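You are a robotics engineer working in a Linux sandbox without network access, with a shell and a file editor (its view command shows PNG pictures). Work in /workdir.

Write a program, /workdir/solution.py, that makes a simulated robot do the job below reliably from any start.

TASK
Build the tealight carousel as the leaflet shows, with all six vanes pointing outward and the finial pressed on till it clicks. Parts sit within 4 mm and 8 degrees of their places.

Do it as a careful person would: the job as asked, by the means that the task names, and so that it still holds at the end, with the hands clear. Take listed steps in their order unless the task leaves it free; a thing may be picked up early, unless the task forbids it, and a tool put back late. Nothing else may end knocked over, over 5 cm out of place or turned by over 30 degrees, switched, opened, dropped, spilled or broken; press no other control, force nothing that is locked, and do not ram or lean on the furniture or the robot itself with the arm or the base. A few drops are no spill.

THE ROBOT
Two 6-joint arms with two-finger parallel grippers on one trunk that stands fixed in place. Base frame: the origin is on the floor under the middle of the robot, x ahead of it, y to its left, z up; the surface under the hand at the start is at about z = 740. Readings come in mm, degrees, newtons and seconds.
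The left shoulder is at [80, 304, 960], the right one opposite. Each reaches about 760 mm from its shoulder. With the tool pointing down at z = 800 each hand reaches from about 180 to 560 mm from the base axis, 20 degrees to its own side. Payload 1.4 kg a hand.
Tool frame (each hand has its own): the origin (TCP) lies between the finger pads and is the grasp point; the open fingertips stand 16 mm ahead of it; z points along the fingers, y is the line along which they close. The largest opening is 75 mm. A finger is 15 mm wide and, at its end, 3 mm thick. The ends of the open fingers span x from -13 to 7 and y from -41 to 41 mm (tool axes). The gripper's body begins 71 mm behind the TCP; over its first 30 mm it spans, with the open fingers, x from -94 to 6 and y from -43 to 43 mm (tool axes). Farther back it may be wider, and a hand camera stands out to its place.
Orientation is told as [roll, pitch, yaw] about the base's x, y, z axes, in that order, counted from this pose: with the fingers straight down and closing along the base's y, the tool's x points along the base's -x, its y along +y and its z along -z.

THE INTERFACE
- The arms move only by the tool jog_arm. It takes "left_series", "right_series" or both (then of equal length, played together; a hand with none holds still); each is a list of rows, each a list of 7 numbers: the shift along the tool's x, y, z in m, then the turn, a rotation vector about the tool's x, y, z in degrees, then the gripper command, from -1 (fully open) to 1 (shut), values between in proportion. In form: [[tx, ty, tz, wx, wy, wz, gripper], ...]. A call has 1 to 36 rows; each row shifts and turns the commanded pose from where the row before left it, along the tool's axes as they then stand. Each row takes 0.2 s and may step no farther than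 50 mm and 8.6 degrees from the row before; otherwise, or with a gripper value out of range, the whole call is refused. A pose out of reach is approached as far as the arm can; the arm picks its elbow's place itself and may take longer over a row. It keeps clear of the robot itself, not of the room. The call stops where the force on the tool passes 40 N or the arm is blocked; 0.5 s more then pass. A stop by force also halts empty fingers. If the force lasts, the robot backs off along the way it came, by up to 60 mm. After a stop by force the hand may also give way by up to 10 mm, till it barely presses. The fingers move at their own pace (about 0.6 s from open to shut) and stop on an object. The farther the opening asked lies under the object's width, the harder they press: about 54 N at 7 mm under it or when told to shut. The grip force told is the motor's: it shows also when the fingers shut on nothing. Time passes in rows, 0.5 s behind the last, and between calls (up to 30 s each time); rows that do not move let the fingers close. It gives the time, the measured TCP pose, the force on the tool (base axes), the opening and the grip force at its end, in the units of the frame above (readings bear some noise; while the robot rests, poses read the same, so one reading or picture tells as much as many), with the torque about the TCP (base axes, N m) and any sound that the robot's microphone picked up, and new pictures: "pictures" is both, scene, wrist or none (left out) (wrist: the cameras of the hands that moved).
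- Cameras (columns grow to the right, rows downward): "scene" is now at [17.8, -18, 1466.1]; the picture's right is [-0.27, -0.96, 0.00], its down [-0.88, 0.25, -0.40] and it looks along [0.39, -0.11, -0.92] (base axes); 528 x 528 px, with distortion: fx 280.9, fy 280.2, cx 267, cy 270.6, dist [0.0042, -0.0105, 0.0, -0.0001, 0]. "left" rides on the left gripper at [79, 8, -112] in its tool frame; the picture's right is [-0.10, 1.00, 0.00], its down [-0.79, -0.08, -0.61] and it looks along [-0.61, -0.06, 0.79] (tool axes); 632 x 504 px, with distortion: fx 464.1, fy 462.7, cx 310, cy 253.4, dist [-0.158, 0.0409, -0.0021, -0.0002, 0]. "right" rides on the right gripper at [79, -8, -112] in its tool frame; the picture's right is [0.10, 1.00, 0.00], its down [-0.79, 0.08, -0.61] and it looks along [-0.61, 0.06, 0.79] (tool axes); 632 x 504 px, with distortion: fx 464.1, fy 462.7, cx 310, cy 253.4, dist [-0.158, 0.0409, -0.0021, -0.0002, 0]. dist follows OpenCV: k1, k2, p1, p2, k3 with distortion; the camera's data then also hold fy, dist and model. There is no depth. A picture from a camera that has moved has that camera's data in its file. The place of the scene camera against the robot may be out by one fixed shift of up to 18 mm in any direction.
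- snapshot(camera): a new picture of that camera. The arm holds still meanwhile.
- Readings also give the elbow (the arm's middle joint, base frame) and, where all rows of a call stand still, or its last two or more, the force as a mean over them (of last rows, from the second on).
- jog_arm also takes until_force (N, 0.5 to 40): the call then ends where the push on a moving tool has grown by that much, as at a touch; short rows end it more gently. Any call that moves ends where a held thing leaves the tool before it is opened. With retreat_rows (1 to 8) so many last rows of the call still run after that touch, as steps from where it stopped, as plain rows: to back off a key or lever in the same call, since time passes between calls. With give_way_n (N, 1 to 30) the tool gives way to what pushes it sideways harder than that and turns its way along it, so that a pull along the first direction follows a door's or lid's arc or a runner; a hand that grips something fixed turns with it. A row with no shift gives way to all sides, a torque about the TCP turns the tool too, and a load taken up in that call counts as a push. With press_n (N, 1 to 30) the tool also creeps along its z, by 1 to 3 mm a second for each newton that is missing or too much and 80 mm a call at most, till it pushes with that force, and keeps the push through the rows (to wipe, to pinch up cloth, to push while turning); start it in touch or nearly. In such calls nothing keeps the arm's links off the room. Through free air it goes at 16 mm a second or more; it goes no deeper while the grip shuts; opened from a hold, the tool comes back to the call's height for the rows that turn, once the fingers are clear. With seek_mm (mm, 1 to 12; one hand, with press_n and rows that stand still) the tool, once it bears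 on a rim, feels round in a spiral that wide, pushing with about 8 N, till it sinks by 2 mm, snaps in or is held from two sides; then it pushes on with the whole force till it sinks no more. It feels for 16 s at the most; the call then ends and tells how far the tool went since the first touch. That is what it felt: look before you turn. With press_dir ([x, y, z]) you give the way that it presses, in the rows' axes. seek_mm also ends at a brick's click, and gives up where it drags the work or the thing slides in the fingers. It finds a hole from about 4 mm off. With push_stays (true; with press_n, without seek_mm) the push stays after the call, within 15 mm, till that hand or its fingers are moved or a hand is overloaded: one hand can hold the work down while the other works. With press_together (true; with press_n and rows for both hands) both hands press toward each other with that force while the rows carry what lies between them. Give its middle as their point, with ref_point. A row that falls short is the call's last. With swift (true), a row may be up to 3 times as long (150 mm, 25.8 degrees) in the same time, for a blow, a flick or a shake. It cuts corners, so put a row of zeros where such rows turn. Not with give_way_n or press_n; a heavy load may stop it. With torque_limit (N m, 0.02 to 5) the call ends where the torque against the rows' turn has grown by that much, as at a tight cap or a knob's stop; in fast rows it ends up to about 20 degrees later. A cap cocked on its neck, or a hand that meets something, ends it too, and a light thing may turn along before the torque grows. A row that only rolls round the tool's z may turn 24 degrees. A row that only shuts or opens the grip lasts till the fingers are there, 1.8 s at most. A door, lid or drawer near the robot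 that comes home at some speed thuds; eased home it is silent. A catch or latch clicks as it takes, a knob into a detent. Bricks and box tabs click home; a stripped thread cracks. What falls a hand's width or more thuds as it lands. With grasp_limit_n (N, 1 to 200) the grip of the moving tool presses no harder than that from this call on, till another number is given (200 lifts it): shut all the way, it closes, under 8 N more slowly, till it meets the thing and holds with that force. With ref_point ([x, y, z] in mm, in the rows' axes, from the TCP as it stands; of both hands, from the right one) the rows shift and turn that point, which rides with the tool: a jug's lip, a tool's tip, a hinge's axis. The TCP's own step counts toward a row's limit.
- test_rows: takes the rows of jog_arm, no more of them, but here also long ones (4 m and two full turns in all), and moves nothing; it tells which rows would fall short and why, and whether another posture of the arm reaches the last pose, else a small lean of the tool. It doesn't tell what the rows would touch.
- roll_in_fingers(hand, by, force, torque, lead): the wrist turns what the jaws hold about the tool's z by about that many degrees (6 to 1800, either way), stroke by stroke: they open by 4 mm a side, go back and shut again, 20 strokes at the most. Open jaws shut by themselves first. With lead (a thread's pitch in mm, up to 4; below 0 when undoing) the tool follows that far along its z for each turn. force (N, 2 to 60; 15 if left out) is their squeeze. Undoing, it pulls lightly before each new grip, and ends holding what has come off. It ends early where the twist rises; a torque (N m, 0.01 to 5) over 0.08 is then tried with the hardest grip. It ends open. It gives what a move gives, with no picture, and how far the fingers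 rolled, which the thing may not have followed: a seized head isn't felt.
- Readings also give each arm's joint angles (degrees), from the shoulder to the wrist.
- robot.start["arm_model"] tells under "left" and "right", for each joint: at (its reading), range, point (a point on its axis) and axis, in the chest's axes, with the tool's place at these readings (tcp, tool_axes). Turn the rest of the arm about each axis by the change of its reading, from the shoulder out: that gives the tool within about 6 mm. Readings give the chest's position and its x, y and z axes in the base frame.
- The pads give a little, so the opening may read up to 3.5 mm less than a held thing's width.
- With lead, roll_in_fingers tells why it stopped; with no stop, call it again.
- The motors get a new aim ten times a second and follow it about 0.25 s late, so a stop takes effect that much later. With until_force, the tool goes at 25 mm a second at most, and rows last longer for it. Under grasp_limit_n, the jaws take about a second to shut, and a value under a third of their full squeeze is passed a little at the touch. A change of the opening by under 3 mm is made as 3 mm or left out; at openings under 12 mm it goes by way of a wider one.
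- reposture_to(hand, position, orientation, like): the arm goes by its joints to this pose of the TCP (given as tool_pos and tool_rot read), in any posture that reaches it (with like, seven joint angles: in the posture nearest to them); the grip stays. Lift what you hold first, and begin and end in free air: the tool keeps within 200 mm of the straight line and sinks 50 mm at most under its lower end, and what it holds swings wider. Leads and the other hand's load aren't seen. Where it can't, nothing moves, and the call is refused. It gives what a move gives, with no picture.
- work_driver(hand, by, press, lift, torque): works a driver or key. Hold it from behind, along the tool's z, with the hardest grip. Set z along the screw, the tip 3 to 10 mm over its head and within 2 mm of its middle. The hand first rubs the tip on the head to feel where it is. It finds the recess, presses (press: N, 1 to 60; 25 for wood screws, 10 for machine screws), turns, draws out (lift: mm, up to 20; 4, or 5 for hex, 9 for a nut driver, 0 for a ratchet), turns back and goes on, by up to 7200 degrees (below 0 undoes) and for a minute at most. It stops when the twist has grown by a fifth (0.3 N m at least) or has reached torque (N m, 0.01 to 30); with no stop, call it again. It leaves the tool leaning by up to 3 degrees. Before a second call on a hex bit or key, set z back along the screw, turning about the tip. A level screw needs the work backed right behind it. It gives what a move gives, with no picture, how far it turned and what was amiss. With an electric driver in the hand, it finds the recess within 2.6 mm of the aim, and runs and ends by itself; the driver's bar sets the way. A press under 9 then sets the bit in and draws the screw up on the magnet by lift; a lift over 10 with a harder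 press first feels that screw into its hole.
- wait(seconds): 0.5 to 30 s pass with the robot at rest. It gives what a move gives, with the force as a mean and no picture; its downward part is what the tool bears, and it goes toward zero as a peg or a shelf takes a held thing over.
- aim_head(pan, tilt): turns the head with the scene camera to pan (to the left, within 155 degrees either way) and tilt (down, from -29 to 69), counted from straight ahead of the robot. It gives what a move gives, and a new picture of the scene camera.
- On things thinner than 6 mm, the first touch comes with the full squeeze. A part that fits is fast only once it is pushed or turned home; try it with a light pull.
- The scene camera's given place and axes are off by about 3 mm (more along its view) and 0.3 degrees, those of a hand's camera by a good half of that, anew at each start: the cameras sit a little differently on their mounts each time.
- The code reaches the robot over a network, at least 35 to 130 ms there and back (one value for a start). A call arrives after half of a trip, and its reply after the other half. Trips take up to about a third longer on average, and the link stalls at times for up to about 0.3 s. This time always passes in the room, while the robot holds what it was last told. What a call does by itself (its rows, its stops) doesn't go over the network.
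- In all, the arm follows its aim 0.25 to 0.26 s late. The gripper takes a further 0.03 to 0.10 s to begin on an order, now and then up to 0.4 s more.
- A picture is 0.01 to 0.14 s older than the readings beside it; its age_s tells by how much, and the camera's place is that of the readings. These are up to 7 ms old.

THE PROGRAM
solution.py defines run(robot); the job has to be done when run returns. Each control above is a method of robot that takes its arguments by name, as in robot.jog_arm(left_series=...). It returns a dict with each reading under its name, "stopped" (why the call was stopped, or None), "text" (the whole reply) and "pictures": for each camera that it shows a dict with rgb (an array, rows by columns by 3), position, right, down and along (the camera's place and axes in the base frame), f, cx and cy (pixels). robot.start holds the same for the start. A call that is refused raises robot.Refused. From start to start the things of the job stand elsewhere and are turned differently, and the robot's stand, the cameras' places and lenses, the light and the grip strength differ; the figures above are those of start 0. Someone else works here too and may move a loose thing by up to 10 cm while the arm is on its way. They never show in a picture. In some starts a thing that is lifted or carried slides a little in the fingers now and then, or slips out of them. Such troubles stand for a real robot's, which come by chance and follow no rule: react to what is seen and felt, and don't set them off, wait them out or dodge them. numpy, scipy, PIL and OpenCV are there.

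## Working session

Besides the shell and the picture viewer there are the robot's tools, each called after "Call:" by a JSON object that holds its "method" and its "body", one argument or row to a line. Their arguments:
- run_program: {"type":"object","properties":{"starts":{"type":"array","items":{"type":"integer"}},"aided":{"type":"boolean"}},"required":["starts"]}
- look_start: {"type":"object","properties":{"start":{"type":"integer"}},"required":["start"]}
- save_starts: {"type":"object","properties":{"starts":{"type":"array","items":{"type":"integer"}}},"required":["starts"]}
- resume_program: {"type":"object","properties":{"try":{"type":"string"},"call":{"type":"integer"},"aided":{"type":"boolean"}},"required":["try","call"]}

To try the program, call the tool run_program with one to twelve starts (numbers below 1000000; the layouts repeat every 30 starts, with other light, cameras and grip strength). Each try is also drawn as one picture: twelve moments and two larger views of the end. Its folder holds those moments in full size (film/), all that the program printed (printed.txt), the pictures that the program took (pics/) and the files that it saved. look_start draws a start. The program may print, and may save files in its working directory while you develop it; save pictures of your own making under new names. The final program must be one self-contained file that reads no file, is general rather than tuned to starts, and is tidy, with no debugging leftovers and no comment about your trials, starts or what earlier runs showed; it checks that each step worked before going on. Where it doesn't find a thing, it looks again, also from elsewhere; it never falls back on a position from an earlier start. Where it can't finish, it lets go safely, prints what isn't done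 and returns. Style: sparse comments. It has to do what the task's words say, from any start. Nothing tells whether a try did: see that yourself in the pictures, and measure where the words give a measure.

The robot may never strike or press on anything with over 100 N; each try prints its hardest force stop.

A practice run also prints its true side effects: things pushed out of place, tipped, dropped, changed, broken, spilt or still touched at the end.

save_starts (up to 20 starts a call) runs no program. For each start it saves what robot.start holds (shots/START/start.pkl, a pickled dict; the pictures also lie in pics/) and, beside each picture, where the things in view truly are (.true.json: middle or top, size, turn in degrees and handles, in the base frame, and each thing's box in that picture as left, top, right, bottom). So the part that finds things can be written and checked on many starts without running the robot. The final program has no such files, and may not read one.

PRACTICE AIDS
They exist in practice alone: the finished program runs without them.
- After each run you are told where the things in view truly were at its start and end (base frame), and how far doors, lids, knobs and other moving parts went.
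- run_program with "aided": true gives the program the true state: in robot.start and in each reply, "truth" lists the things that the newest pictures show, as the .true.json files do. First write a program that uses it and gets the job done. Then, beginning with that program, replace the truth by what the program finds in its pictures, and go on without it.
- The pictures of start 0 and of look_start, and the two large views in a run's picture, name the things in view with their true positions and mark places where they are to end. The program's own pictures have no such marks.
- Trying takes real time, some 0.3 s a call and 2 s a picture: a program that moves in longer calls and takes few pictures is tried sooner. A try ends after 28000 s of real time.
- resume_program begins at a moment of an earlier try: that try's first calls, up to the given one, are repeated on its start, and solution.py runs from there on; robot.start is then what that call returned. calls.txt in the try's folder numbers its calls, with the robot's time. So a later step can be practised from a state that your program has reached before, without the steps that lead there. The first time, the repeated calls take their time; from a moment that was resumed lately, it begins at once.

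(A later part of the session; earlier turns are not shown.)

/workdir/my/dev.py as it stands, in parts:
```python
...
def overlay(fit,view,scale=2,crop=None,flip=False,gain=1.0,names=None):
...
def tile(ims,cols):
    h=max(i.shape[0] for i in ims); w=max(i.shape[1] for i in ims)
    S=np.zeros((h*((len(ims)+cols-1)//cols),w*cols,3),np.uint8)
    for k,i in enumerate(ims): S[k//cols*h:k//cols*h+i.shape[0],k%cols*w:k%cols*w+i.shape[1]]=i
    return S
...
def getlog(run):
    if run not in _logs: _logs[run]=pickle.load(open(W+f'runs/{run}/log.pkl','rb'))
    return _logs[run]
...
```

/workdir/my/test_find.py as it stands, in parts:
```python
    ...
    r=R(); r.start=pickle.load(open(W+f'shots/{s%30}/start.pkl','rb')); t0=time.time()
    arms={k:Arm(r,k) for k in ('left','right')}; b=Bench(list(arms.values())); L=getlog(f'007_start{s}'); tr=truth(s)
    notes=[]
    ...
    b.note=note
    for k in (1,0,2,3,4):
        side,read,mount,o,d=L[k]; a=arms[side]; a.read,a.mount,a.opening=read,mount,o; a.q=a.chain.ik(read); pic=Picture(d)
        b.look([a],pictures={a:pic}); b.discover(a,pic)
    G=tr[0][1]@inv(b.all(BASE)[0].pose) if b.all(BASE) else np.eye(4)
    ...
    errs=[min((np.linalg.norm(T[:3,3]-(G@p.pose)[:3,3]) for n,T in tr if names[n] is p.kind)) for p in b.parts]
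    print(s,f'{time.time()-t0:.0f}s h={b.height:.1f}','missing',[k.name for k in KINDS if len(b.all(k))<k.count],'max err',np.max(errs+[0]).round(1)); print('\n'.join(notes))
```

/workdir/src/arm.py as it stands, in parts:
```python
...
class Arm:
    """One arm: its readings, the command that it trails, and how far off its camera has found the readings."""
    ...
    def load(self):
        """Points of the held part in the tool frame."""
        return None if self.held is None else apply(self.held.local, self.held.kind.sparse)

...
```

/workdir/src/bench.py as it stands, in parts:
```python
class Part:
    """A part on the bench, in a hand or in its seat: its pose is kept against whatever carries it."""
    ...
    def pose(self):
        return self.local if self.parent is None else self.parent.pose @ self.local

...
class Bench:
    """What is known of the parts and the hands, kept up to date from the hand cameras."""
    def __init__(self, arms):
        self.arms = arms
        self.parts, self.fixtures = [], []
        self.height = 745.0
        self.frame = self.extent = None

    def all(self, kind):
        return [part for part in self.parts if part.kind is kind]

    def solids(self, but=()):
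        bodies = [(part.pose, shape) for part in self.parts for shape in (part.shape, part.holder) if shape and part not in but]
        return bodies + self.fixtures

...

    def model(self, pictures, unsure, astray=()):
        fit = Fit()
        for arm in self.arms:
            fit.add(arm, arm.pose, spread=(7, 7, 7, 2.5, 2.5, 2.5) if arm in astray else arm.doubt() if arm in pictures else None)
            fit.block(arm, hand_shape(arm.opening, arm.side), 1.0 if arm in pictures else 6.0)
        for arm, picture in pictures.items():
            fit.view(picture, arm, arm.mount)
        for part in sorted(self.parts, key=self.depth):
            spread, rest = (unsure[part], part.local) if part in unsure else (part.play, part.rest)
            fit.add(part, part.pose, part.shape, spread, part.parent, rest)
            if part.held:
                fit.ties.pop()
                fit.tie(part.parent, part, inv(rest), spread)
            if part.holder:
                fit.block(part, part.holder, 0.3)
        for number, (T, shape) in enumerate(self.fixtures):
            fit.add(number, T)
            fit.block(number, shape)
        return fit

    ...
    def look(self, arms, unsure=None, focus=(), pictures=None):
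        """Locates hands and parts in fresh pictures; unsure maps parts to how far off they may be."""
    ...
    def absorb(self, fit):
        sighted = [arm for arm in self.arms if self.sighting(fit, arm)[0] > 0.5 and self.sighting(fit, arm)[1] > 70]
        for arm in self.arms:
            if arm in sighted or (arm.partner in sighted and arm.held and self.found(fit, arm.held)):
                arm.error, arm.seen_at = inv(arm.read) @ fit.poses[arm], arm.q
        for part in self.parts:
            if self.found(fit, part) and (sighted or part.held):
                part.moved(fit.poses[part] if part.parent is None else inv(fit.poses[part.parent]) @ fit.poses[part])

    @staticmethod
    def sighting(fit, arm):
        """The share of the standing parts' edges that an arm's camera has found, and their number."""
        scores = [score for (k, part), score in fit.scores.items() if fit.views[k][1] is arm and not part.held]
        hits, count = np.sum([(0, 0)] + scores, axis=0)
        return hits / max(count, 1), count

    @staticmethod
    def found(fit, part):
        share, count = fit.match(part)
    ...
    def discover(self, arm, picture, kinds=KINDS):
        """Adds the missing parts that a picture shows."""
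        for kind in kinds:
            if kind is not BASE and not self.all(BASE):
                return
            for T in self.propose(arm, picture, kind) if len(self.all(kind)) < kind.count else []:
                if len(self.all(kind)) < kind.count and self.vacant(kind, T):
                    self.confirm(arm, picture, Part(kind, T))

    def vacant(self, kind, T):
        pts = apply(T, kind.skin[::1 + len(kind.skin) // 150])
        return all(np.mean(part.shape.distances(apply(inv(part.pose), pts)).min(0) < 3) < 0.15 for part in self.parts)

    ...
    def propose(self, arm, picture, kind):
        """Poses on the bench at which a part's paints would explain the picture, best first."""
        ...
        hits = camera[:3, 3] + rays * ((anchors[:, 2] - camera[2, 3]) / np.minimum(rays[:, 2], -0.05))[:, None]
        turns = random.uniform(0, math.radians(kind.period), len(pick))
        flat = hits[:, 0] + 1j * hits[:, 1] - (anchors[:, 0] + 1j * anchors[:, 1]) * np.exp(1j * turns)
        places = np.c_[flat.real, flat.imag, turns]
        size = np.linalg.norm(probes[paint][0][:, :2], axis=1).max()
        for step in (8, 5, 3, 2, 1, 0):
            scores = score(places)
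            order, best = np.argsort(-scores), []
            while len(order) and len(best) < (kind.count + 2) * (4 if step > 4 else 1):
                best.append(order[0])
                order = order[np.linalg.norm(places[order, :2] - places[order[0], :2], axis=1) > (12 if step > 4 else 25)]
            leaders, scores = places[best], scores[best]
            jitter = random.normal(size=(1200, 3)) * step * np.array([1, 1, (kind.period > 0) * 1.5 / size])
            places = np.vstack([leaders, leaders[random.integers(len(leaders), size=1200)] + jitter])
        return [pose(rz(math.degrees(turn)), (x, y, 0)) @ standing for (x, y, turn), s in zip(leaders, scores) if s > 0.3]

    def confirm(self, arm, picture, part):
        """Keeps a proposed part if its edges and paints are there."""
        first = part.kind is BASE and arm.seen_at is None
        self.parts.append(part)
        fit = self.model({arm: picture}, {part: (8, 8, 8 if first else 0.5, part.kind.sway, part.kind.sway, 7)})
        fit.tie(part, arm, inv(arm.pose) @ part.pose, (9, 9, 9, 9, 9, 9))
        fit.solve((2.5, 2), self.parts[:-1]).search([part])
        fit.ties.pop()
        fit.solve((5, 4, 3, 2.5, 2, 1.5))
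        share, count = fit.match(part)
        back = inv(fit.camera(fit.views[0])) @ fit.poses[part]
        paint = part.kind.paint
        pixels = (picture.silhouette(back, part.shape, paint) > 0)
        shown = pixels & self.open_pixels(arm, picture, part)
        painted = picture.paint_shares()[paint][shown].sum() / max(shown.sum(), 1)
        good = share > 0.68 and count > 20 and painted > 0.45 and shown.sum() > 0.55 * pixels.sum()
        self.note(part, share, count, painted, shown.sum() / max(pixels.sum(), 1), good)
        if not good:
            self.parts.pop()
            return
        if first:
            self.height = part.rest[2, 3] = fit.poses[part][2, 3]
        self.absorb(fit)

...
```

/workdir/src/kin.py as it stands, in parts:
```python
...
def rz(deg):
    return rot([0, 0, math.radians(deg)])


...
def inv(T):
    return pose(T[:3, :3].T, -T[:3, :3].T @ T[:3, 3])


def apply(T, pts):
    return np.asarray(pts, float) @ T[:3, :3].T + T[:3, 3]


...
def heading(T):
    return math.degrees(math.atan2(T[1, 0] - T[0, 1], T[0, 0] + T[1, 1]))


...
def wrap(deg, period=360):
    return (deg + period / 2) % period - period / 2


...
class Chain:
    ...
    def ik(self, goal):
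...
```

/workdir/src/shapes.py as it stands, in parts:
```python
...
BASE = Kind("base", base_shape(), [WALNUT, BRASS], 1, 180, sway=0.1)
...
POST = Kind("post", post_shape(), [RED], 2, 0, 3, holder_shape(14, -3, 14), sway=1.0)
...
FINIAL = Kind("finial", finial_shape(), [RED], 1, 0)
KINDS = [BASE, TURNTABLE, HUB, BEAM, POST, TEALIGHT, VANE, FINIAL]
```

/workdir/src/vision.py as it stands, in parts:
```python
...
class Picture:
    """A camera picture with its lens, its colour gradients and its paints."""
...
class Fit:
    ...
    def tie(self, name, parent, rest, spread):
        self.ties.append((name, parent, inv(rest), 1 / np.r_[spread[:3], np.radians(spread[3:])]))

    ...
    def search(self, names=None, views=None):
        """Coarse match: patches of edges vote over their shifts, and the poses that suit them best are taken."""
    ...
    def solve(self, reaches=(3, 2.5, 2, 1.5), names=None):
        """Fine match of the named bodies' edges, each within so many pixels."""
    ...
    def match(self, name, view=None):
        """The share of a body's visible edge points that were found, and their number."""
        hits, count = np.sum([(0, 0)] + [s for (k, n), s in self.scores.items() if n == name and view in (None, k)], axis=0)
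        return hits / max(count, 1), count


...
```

```bash
cd /workdir && cat runs/015_start2/out.txt; cat runs/015_start2/printed.txt | tail; python3 - <<'EOF'
import pickle
s=pickle.load(open('shots/0/start.pkl','rb')); print(s.keys()); print(s['text'][:1500]); print(s['arm_model']['right'])
EOF
```

```text
2 dq [ 0.01 -0.11  0.14 -0.03  0.    0.  ] ahead [-0.01  0.45  0.15  1.41 -0.11  0.01] tau [ 0.08  0.54  0.53  0.2  -0.02 -0.04] K [-889.21   45.97   78.12    8.3    13.51 -166.45] W [ 0.1  -0.1   1.3   0.04 -0.03 -0.03] off [-0.08 -0.26  1.31] tilt [-0.35 -0.2 ] yaw -30.0
4 dq [-0.02 -0.11  0.24 -0.03 -0.18 -0.09] ahead [ 0.02  1.02  0.59  2.8  -0.03  0.12] tau [ 0.19  1.54  2.04  1.   -0.1   0.  ] K [631.49  70.99 140.67  20.5  207.85   0.72] W [ 2.3   0.1   4.1   0.02 -0.04 -0.01] off [-0.51 -0.05  0.71] tilt [-0.24 -0.25] yaw -29.8
6 dq [-0.15  0.03  0.11  0.16 -0.14 -0.03] ahead [ 0.15  1.45  1.25  3.97 -0.15  0.08] tau [-0.34  2.55  2.47  0.88  0.08 -0.09] K [-130.4    87.39   94.77   12.7   -30.2   -68.77] W [ 0.    1.    6.3   0.03 -0.1  -0.06] off [-0.47 -1.06  0.21] tilt [-0.04 -0.21] yaw -30.0
9 dq [-0.21  0.    0.2   0.28 -0.35 -0.14] ahead [ 0.21  2.31  1.96  5.87 -0.09  0.22] tau [-0.07  3.06  2.55  0.71 -0.05 -0.  ] K [-19.96  68.94  66.53   6.96  28.56  -0.88] W [-1.3  -0.1   7.3   0.02 -0.16 -0.01] off [-1.34 -1.15 -0.49] tilt [ 0.17 -0.25] yaw -29.9
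12 dq [ 0.02 -0.05  0.37  0.37 -0.18 -0.04] ahead [-0.02  3.21  2.57  7.78 -0.38  0.13] tau [ 0.08  4.16  4.13  1.45 -0.11  0.01] K [-223.03   69.48   84.01   10.68   15.83    3.24] W [ 0.8   0.   10.6   0.03 -0.08  0.  ] off [-2.69 -0.3  -1.39] tilt [ 0.35 -0.14] yaw -29.8
16 dq [-0.09  0.07  0.36  0.75 -0.37 -0.11] ahead [ 0.09  4.2   3.64 10.03 -0.41  0.24] tau [-0.1   5.86  5.77  1.98 -0.08 -0.  ] K [-66.28  75.78  85.23  11.32  11.41  -0.63] W [ 0.9   0.5  15.    0.01 -0.1  -0.01] off [-4.05 -0.91 -2.89] tilt [ 0.86 -0.11] yaw -29.8
  text 298 heard: snap
20 dq [-0.08  0.3   0.27  1.01 -0.39 -0.08] ahead [ 0.08  5.08  4.76 12.24 -0.55  0.24] tau [-0.24  6.3   5.87  1.86 -0.05  0.01] K [-170.72   68.09   67.37    8.73    4.68    2.4 ] W [-0.3   0.5  15.9   0.01 -0.16  0.01] off [-4.67 -0.94 -4.38] tilt [ 1.25 -0.03] yaw -29.8
25 dq [-0.12  0.81  0.69  1.08 -0.46 -0.08] ahead [ 0.12  5.95  5.63 15.25 -0.71  0.29] tau [ 0.05  8.08  7.77  2.62 -0.21  0.03] K [25.23 74.93 75.89  9.85 17.08  5.87] W [ 0.9   0.1  20.4   0.02 -0.27 -0.01] off [ -6.47  -1.53 -10.57] tilt [2.23 0.17] yaw -29.8
30 dq [-0.06  0.89  0.77  1.12 -0.39 -0.11] ahead [ 0.06  7.24  6.76 17.75 -1.    0.35] tau [ 0.06  9.84  9.18  2.9  -0.18  0.03] K [53.98 75.56 75.09  9.37 10.42  4.47] W [ 0.1  -0.2  24.9   0.1  -0.26  0.03] off [ -7.03  -1.47 -11.67] tilt [2.41 0.29] yaw -29.8
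  look 302 l 773/900 d=1.0mm,0.3° r 1191/1366 d=12.7mm,2.2° held 0.74/76 [-0.5  0.1  1.5  0.  -2.1 -0.3] 2.3s
off [-2.42 -0.58  0.71] tilt [ 2.57 -0.12] yaw -30.2
off [ 3.64 -0.43 12.15] tilt [ 0.12 -0.61] yaw -30.5 [ 0.7 -0.5  2.5]
  look 305 l 765/903 d=0.1mm,0.0° r 1190/1368 d=12.1mm,2.3° held 0.74/80 [ 0.  -0.  -0.1  0.   0.1 -0. ] 1.5s
off [-2.35 -0.48  0.8 ] tilt [ 2.14 -0.15] yaw -30.2
  look 309 l 814/952 d=0.1mm,0.0° r 1050/1221 d=0.9mm,0.0° 0.6s
END off [-0.05 -0.38  0.39] tilt [0.08 0.96] yaw -0.6
dict_keys(['stopped', 'text', 'time', 'left_tool_pos', 'left_tool_rot', 'left_wrist_force', 'left_ft_torque', 'left_opening', 'left_gripper_force', 'left_joint angles', 'left_elbow', 'right_tool_pos', 'right_tool_rot', 'right_wrist_force', 'right_ft_torque', 'right_opening', 'right_gripper_force', 'right_joint angles', 'right_elbow', 'chest position', 'chest axes', 'head pan, tilt', 'pictures', 'arm_model'])
time: 0.0
left_tool_pos: [311.7, 364.8, 973.6]
left_tool_rot: [0.0, 1.1, 0.7]
left_wrist_force: [0.1, 0.3, -0.2]
left_ft_torque: [0.0, 0.02, 0.01]
left_opening: 75.1
left_gripper_force: 0.1
left_joint angles: [-12.3, 7.6, 0.0, 98.1, 75.3, 90.3, -11.6]
left_elbow: [114.0, 312.0, 1222.1]
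right_tool_pos: [273.7, -363.5, 1005.2]
right_tool_rot: [0.1, -0.1, 1.2]
right_wrist_force: [0.6, 0.6, 0.4]
right_ft_torque: [0.02, -0.02, 0.0]
right_opening: 75.1
right_gripper_force: 0.1
right_joint angles: [-13.7, -1.4, 0.0, 100.3, 81.1, 89.9, -15.0]
right_elbow: [72.8, -303.2, 1224.1]
chest position: [0.1, -0.1, 960.0]
chest axes: [[1.0, 0.0, 0.0], [0.0, 1.0, 0.0], [0.0, 0.0, 1.0]]
head pan, tilt: [-15.7, 66.4]
{'at': [-13.72, -1.43, 0.0, 100.26, 81.09, 89.92, -14.96], 'range': [[-148.0, 173.0], [-88.0, 118.0], [0.0, 0.0], [2.0, 175.0], [-88.0, 88.0], [2.0, 178.0], [-118.0, 118.0]], 'point': [[60.0, -300.0, -40.9], [79.4, -304.7, 0.0], [79.4, -304.7, 0.0], [73.0, -303.2, 263.9], [317.1, -362.8, 285.6], [355.6, -372.2, 211.7], [317.3, -362.8, 176.3]], 'axis': [[0.0, 0.0, 1.0], [0.2372, 0.9715, 0.0], [0.0, 0.0, 0.0], [0.2372, 0.9715, 0.0], [0.2372, 0.9715, 0.0], [-0.9715, 0.2372, -0.0015], [0.0018, 0.001, -1.0]], 'slides': [False, False, False, False, False, False, False], 'tcp': [273.6, -363.6, 45.2], 'tool_axes': [[-0.9998, -0.0216, -0.0018], [-0.0216, 0.9998, 0.001], [0.0018, 0.001, -1.0]]}
```

View /workdir/runs/015_start2/film.png

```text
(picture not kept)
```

```bash
cd /workdir && sed -n 1,22p my/colours.py; python3 - <<'EOF'
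import re
s=open('/workdir/my/test_find.py').read()
s=s.replace("b=Bench(list(arms.values()));","b=Bench(list(arms.values())); arms['left'].partner,arms['right'].partner=arms['right'],arms['left'];")
open('/workdir/my/test_find.py','w').write(s)
EOF
timeout 550 python3 my/test_find.py
```

```text
exec(open('/workdir/my/dev.py').read())
S=dict(base=base_shape(),tl=tealight_shape(),tt=turntable_shape(),post=post_shape(),beam=beam_shape(),hub=hub_shape(),vane=vane_shape(),fin=finial_shape())
def truth(s):
    for f in glob.glob(W+f'shots/{s%30}/pics/*.true.json'):
        for t in json.load(open(f))['things']:
            if t['name']=='carousel base': M=pose(rz(t['yaw']+90),t['centre'][:2]+[749])
    L=[('base',M)]+[('tl',M@shift(x,y)) for x in (-140,-68) for y in (165,237)]+[('post',M@shift(-135,y,3)) for y in (310,370)]
    L+=[('tt',M@shift(20,330,3)),('hub',M@shift(50,195)@spin(40)),('fin',M@shift(120,270)),('beam',M@shift(125,-260,10))]
    return L+[('vane',M@pose(ry(2.6),(x,y,18))) for x in (-150,-25) for y in (-180,-260,-340)]
if __name__=='__main__':
  import time
  data={k:[] for k in range(7)}; errs=[]
  for s in (30,31,34,35,39,42,43,49,50,52,54,58):
    L=truth(s); row=[]
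    for side,read,mount,o,d in getlog(f'007_start{s}'):
        pic=Picture(d); f=Fit(); t0=time.time()
        for k,(n,T) in enumerate(L): f.add(k,T,S[n])
        f.add('h',read,None,(5,5,5,3,3,3)); f.block('h',hand_shape(o,side),1.5); f.view(pic,'h',mount)
        f.search().solve()
        e=twist(inv(read)@f.poses['h'])*[1,1,1,57.3,57.3,57.3]; errs.append(e)
        hits=sum(a for a,b in f.scores.values()); tot=sum(b for a,b in f.scores.values())
        row.append(f'{hits/tot:.2f} {np.linalg.norm(e[:3]):.0f}mm {np.linalg.norm(e[3:]):.1f}d')
30 8s h=747.7 missing ['hub', 'beam', 'vane', 'finial'] max err 1.3
   base err 11 0.42 520.00 0.72 0.83 0.00
   base err 7 0.36 525.00 0.75 0.81 0.00
   hub err 23 0.38 216.00 0.58 0.64 0.00
31 17s h=746.4 missing ['beam', 'vane'] max err 4.3
   base err 3 0.33 540.00 0.70 0.86 0.00
   beam err 22 0.78 88.00 0.80 0.39 0.00
   tealight err 20 0.72 40.00 0.89 0.53 0.00
   post err 18 0.97 66.00 0.81 0.50 0.00
   post err 5 0.54 127.00 0.00 0.00 0.00
34 9s h=746.5 missing [] max err 1.6
   tealight err 9 0.92 38.00 0.91 0.48 0.00
   tealight err 12 0.66 80.00 0.99 1.00 0.00
35 11s h=746.8 missing ['beam', 'vane'] max err 0.7
   base err 17 0.49 529.00 0.69 0.89 0.00
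39 12s h=746.0 missing ['beam', 'post', 'vane'] max err 249.8
   base err 19 0.30 400.00 0.68 0.78 0.00
   turntable err 30 0.88 108.00 0.81 0.63 1.00
   hub err 29 0.92 335.00 0.75 1.00 1.00
   tealight err 27 0.92 59.00 0.89 1.00 1.00
   post err 32 0.84 164.00 0.80 0.94 1.00
   post err 8 0.86 84.00 0.00 0.00 0.00
   finial err 220 0.76 25.00 0.75 0.93 1.00
42 15s h=747.2 missing ['beam', 'vane'] max err 4.0
   beam err 2 0.98 104.00 0.83 0.43 0.00
   beam err 9 0.93 116.00 0.81 0.44 0.00
   tealight err 11 0.67 73.00 0.98 1.00 0.00
43 7s h=747.3 missing ['beam', 'post'] max err 249.8
   post err 9 0.34 152.00 0.00 0.07 0.00
   finial err 231 0.96 24.00 0.86 0.92 1.00
   post err 14 0.95 57.00 0.93 0.18 0.00
49 8s h=747.7 missing ['beam', 'tealight', 'vane'] max err 0.6
   base err 17 0.43 359.00 0.75 0.79 0.00
   base err 23 0.51 344.00 0.73 0.85 0.00
   base err 13 0.47 474.00 0.74 0.89 0.00
   tealight err 8 0.68 78.00 0.99 1.00 0.00
   tealight err 7 0.60 89.00 0.99 1.00 0.00
   vane err 11 0.72 36.00 0.79 0.39 0.00
   tealight err 9 0.52 85.00 0.99 1.00 0.00
50 9s h=746.7 missing ['beam'] max err 2.4
   finial err 12 1.00 14.00 0.81 1.00 0.00
   beam err 1 0.98 123.00 0.82 0.48 0.00
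   post err 18 0.66 56.00 0.85 0.22 0.00
52 14s h=747.0 missing ['beam', 'vane'] max err 1.8
   beam err 23 0.60 106.00 0.84 0.49 0.00
54 15s h=746.9 missing ['beam', 'post', 'vane'] max err 8.5
   hub err 32 0.92 337.00 0.79 1.00 1.00
   tealight err 26 0.77 73.00 0.93 1.00 1.00
   finial err 40 1.00 33.00 0.73 1.00 1.00
   vane err 25 0.79 110.00 0.77 1.00 1.00
   turntable err 38 0.87 136.00 0.74 0.81 1.00
   tealight err 30 0.91 66.00 0.94 1.00 1.00
   post err 26 0.82 160.00 0.86 0.83 1.00
   post err 11 0.38 85.00 0.00 0.00 0.00
58 16s h=746.9 missing ['beam', 'vane'] max err 0.9
   beam err 8 0.84 111.00 0.80 0.41 0.00
```

```bash
cd /workdir && cat > my/test_base.py <<'EOF'
exec(open('/workdir/my/colours.py').read().split("if __name__")[0])
class R: pass
ims=[]
for s in (30,31,35,39,49,54):
    r=R(); r.start=pickle.load(open(W+f'shots/{s%30}/start.pkl','rb'))
    arms={k:Arm(r,k) for k in ('left','right')}; b=Bench(list(arms.values())); arms['left'].partner,arms['right'].partner=arms['right'],arms['left']
    L=getlog(f'007_start{s}'); side,read,mount,o,d=L[1]; a=arms[side]; a.read,a.mount,a.opening=read,mount,o; a.q=a.chain.ik(read); pic=Picture(d)
    T=b.propose(a,pic,BASE)[0]; part=Part(BASE,T); b.parts.append(part)
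    fit = b.model({a: pic}, {part: (8, 8, 8, .1,.1, 7)}); fit.tie(part, a, inv(a.pose) @ part.pose, (9, 9, 9, 9, 9, 9))
    ims.append(overlay(fit,fit.views[0],1,(100,60,540,400),flip=True,gain=1.3))
    fit.search([part]); fit.ties.pop(); fit.solve((5,4,3,2.5,2,1.5)); print(s,fit.match(part))
    ims.append(overlay(fit,fit.views[0],1,(100,60,540,400),flip=True,gain=1.3))
cv2.imwrite('my/a.png',tile(ims,4))
EOF
python3 my/test_base.py
```

```text
30 (np.float64(0.42115384615384616), np.int64(520))
31 (np.float64(0.3296296296296296), np.int64(540))
35 (np.float64(0.4877126654064272), np.int64(529))
39 (np.float64(0.33109619686800895), np.int64(447))
49 (np.float64(0.43454038997214484), np.int64(359))
54 (np.float64(0.9546436285097192), np.int64(463))
```

View /workdir/my/a.png

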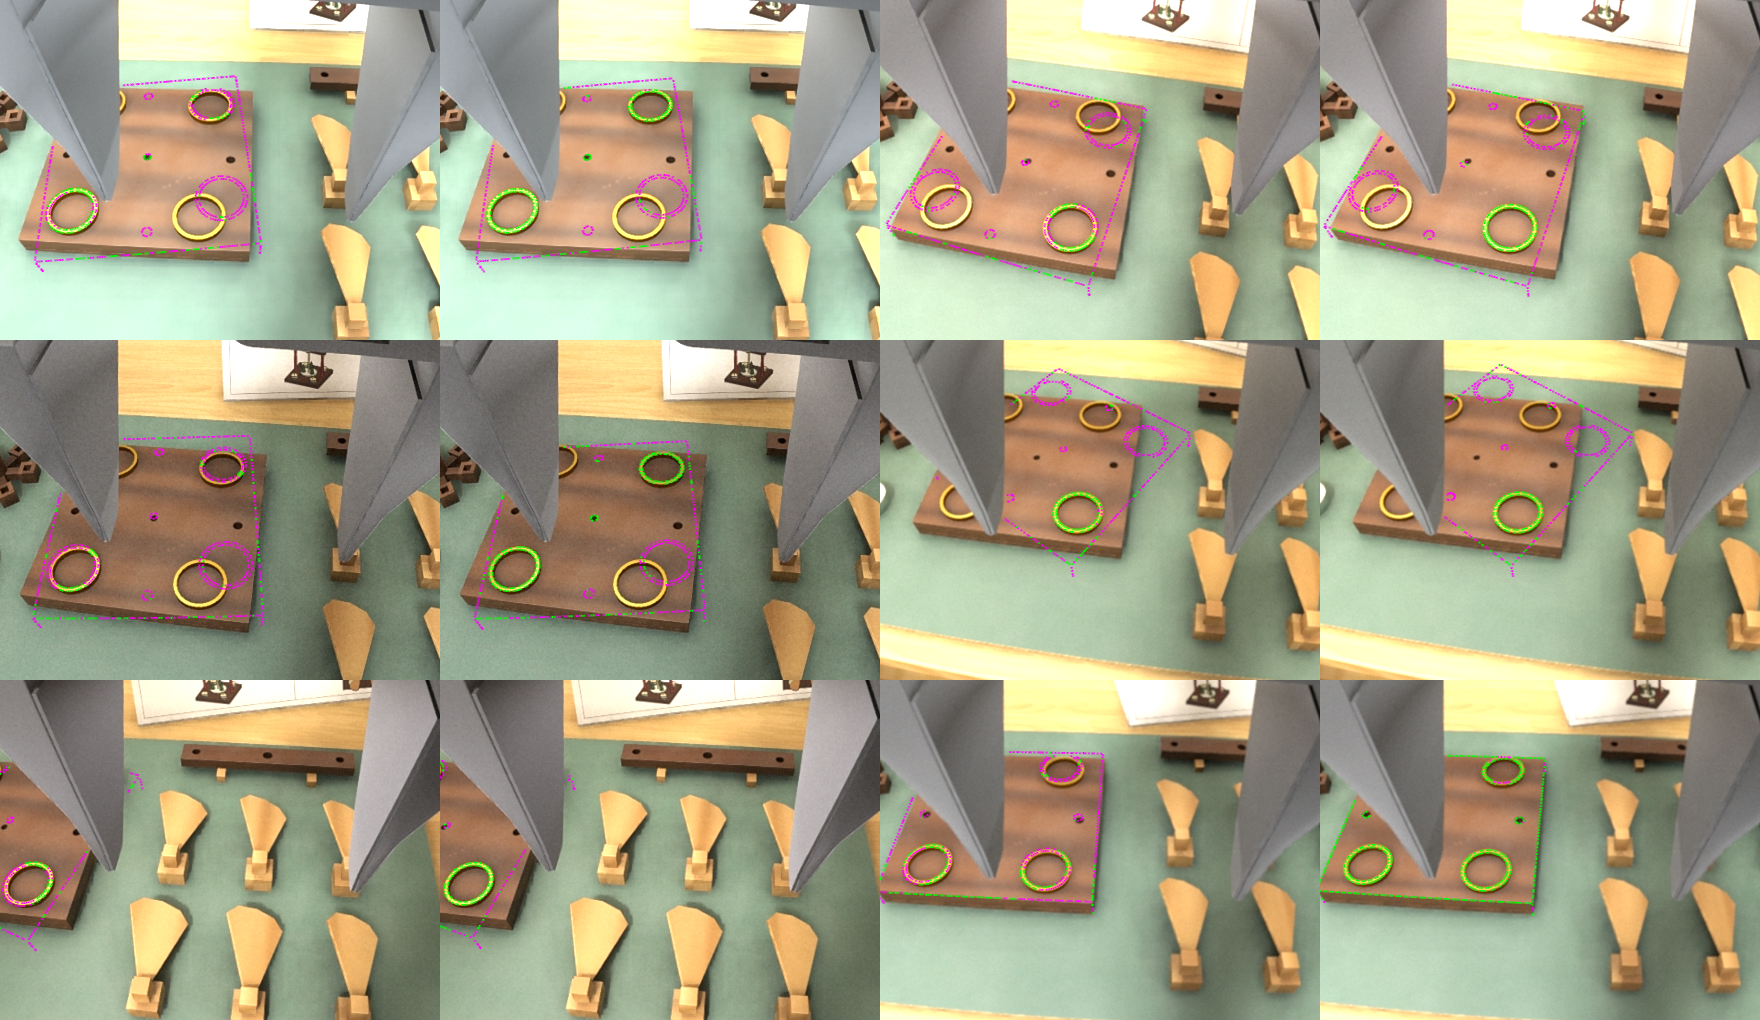

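```bash
cd /workdir && mkdir -p old && cp -r src old/src_0130 && grep -rh "joints allow" runs/00*/printed.txt runs/*/calls.txt 2>/dev/null | head -2; python3 - <<'EOF'
import re
p='/workdir/src/bench.py'; s=open(p).read()
s=s.replace('''        self.parts, self.fixtures = [], []
        self.height = 745.0
        self.frame = self.extent = None
''','''        self.parts, self.fixtures, self.sightings = [], [], []
        self.height = 745.0
        self.frame, self.extent = np.eye(4), np.array([(0, -900, 0), (900, 900, 0)])
''')
s=s.replace('''    def solids(self, but=()):''','''    def missing(self):
        return [kind for kind in KINDS if len(self.all(kind)) < kind.count]

    def solids(self, but=()):''')
s=s.replace('''    def model(self, pictures''','''    def regauge(self, arm):
        """Notes where a hand has found itself, then shifts and turns the map to suit all such readings."""
        self.sightings.append((arm.read, arm.pose))
        read, seen = np.array(self.sightings).transpose(1, 0, 2, 3)
        a, b = ((T[:, :3, 3] - T[:, :3, 3].mean(0)) @ [1, 1j, 0] for T in (read, seen))
        turns = np.radians([heading(r @ inv(s)) for r, s in self.sightings])
        R = rz(np.angle(np.sum(a * b.conj() + 130 ** 2 * np.exp(1j * turns)), deg=True))
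        G = pose(R, read[:, :3, 3].mean(0) - R @ seen[:, :3, 3].mean(0))
        self.sightings = [(r, G @ s) for r, s in self.sightings]
        self.height += G[2, 3]
        for part in self.parts:
            part.local, part.rest = G @ part.local, G @ part.rest
        for other in self.arms:
            if other.seen_at is not None:
                other.error = inv(other.read) @ G @ other.pose

    def model(self, pictures''')
s=s.replace('''        sighted = [arm for arm in self.arms if self.sighting(fit, arm)[0] > 0.5 and self.sighting(fit, arm)[1] > 70]
''','''        sighted = [arm for arm in self.arms if self.sighted(fit, arm)]
''')
s=s.replace('''    @staticmethod
    def found(fit, part):''','''    def sighted(self, fit, arm):
        share, count = self.sighting(fit, arm)
        return share > 0.5 and share * count > 35

    @staticmethod
    def found(fit, part):''')
s=s.replace('''            if kind is not BASE and not self.all(BASE):
                return
            for T in self.propose(arm, picture, kind) if len(self.all(kind)) < kind.count else []:
                if len(self.all(kind)) < kind.count and self.vacant(kind, T):
''','''            if kind not in self.missing() or MISTAKEN_FOR.get(kind) in self.missing() or (kind is not BASE and not self.parts):
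                continue
            for T in self.propose(arm, picture, kind):
                if kind in self.missing() and self.vacant(kind, T):
''')
s=s.replace('''            while len(order) and len(best) < (kind.count + 2) * (4 if step > 4 else 1):
                best.append(order[0])
                order = order[np.linalg.norm(places[order, :2] - places[order[0], :2], axis=1) > (12 if step > 4 else 25)]
''','''            while len(order) and len(best) < (kind.count + 4) * (4 if step > 4 else 1):
                best.append(order[0])
                apart = places[order] - places[order[0]]
                apart[:, 2] = 0.8 * size * wrap(apart[:, 2], math.radians(kind.period or 1))
                order = order[np.linalg.norm(apart, axis=1) > (12 if step > 4 else 25)]
''')
s=s.replace("good = share > 0.68 and count > 20 and painted > 0.45 and shown.sum() > 0.55 * pixels.sum()","good = min(share, painted) > 0.55 and share + painted > 1.45 and count > 12 and shown.sum() > 0.55 * pixels.sum()")
open(p,'w').write(s)
p='/workdir/src/shapes.py'; s=open(p).read()
s+='''MISTAKEN_FOR = {FINIAL: POST}
'''
open(p,'w').write(s)
p='/workdir/my/test_find.py'; s=open(p).read()
s=s.replace("for k in (1,0,2,3,4):","for k in (1,0,2,3,4,1,0,2,3,4):").replace("b.look([a],pictures={a:pic}); b.discover(a,pic)","""fit=b.look([a],pictures={a:pic})
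        if not b.parts or b.sighted(fit,a):
            b.discover(a,pic)
            if b.parts: b.regauge(a)
        else: notes.append(f'   view {k} not sighted {b.sighting(fit,a)}')""").replace("np.max(errs+[0]).round(1))","np.max(errs+[0]).round(1),'gauge',round(heading(G),1),(apply(G,[450,-150,749])-[450,-150,749]).round(0))")
open(p,'w').write(s)
EOF
timeout 550 python3 my/test_find.py
```

```text
right joints allow a turn about the tool's z of: [140.0, -110.0]
30 40s h=747.4 missing ['beam', 'vane'] max err 1.2 gauge 0.3 [-1. -0.  2.]
   vane err 21 0.39 72.00 0.70 0.52 0.00
31 24s h=747.5 missing ['beam'] max err 1.5 gauge 0.6 [-1. -0.  2.]
   base err 4 0.37 532.00 0.68 0.87 0.00
   beam err 21 0.79 89.00 0.82 0.38 0.00
   vane err 16 0.42 93.00 0.00 0.12 0.00
   tealight err 23 0.72 40.00 0.89 0.53 0.00
   post err 8 0.96 67.00 0.82 0.50 0.00
   post err 17 0.88 51.00 0.00 0.00 0.00
   post err 23 0.60 73.00 0.71 0.57 0.00
   tealight err 4 0.86 72.00 0.52 1.00 0.00
   beam err 14 0.79 90.00 0.82 0.38 0.00
34 10s h=747.5 missing [] max err 1.5 gauge 0.3 [-1. -1.  2.]
   tealight err 9 0.92 38.00 0.91 0.48 0.00
35 12s h=747.9 missing ['beam'] max err 2.2 gauge 0.2 [-3. -2.  1.]
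   base err 17 0.51 525.00 0.69 0.88 0.00
   base err 18 0.37 556.00 0.70 0.90 0.00
   beam err 19 0.52 126.00 0.58 0.53 0.00
   beam err 13 0.80 104.00 0.78 0.44 0.00
   beam err 19 0.71 103.00 0.73 0.45 0.00
   finial err 4 0.92 13.00 0.69 0.22 0.00
   beam err 16 0.79 105.00 0.77 0.44 0.00
   beam err 8 0.78 109.00 0.75 0.44 0.00
39 30s h=746.6 missing ['beam', 'post', 'vane', 'finial'] max err 3.1 gauge 0.3 [ 1. -3.  2.]
   base err 11 0.40 414.00 0.68 0.77 0.00
   turntable err 36 0.89 108.00 0.81 0.63 1.00
   hub err 31 0.92 335.00 0.75 1.00 1.00
   tealight err 27 0.88 66.00 0.91 1.00 1.00
   tealight err 29 0.88 60.00 0.89 1.00 1.00
   post err 11 0.76 95.00 0.00 0.00 0.00
   post err 10 0.86 44.00 0.72 0.24 0.00
   post err 16 0.86 42.00 0.74 0.23 0.00
   post err 23 0.84 44.00 0.73 0.24 0.00
   post err 3 0.84 45.00 0.73 0.23 0.00
42 15s h=748.5 missing ['beam'] max err 1.1 gauge -0.1 [-2.  1.  0.]
   beam err 4 0.98 104.00 0.83 0.43 0.00
   beam err 7 0.90 119.00 0.81 0.44 0.00
   beam err 6 0.96 105.00 0.83 0.43 0.00
   beam err 0 0.91 118.00 0.81 0.44 0.00
43 33s h=747.3 missing ['beam', 'post', 'vane', 'finial'] max err 2.2 gauge 0.3 [1. 1. 2.]
   vane err 5 0.70 69.00 0.70 0.77 0.00
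   post err 18 0.80 124.00 0.00 0.00 0.00
   post err 22 0.49 55.00 0.58 0.38 0.00
   post err 5 0.93 42.00 0.86 0.27 0.00
   post err 6 0.97 58.00 0.88 0.38 0.00
   vane err 6 0.69 72.00 0.70 0.76 0.00
   post err 1 0.95 43.00 0.86 0.27 0.00
   post err 7 0.96 57.00 0.89 0.39 0.00
49 14s h=748.1 missing [] max err 1.5 gauge 0.1 [-1.  1.  1.]
   post err 22 0.42 101.00 0.00 0.01 0.00
   tealight err 7 0.54 85.00 0.99 1.00 0.00
   tealight err 5 0.51 82.00 0.99 1.00 0.00
50 20s h=748.1 missing ['beam'] max err 4.0 gauge 0.3 [1. 1. 1.]
   base err 15 0.39 611.00 0.68 0.87 0.00
   post err 20 0.69 55.00 0.85 0.22 0.00
   beam err 12 0.98 124.00 0.82 0.48 0.00
   beam err 18 0.98 124.00 0.82 0.48 0.00
52 33s h=747.6 missing ['beam', 'vane'] max err 3.6 gauge -0.9 [-2. -1.  1.]
   beam err 17 0.62 106.00 0.84 0.49 0.00
54 33s h=747.5 missing ['beam', 'post', 'vane', 'finial'] max err 1.7 gauge 0.1 [-0.  1.  1.]
   hub err 32 0.93 337.00 0.79 1.00 1.00
   tealight err 27 0.78 73.00 0.93 1.00 1.00
   turntable err 26 0.87 136.00 0.74 0.82 1.00
   post err 22 0.33 72.00 0.00 0.00 0.00
   beam err 11 0.59 108.00 0.81 0.52 0.00
58 36s h=747.7 missing ['beam', 'vane'] max err 1.4 gauge 0.1 [-2. -1.  1.]
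   beam err 8 0.82 111.00 0.80 0.41 0.00
   beam err 7 0.82 111.00 0.80 0.41 0.00
```

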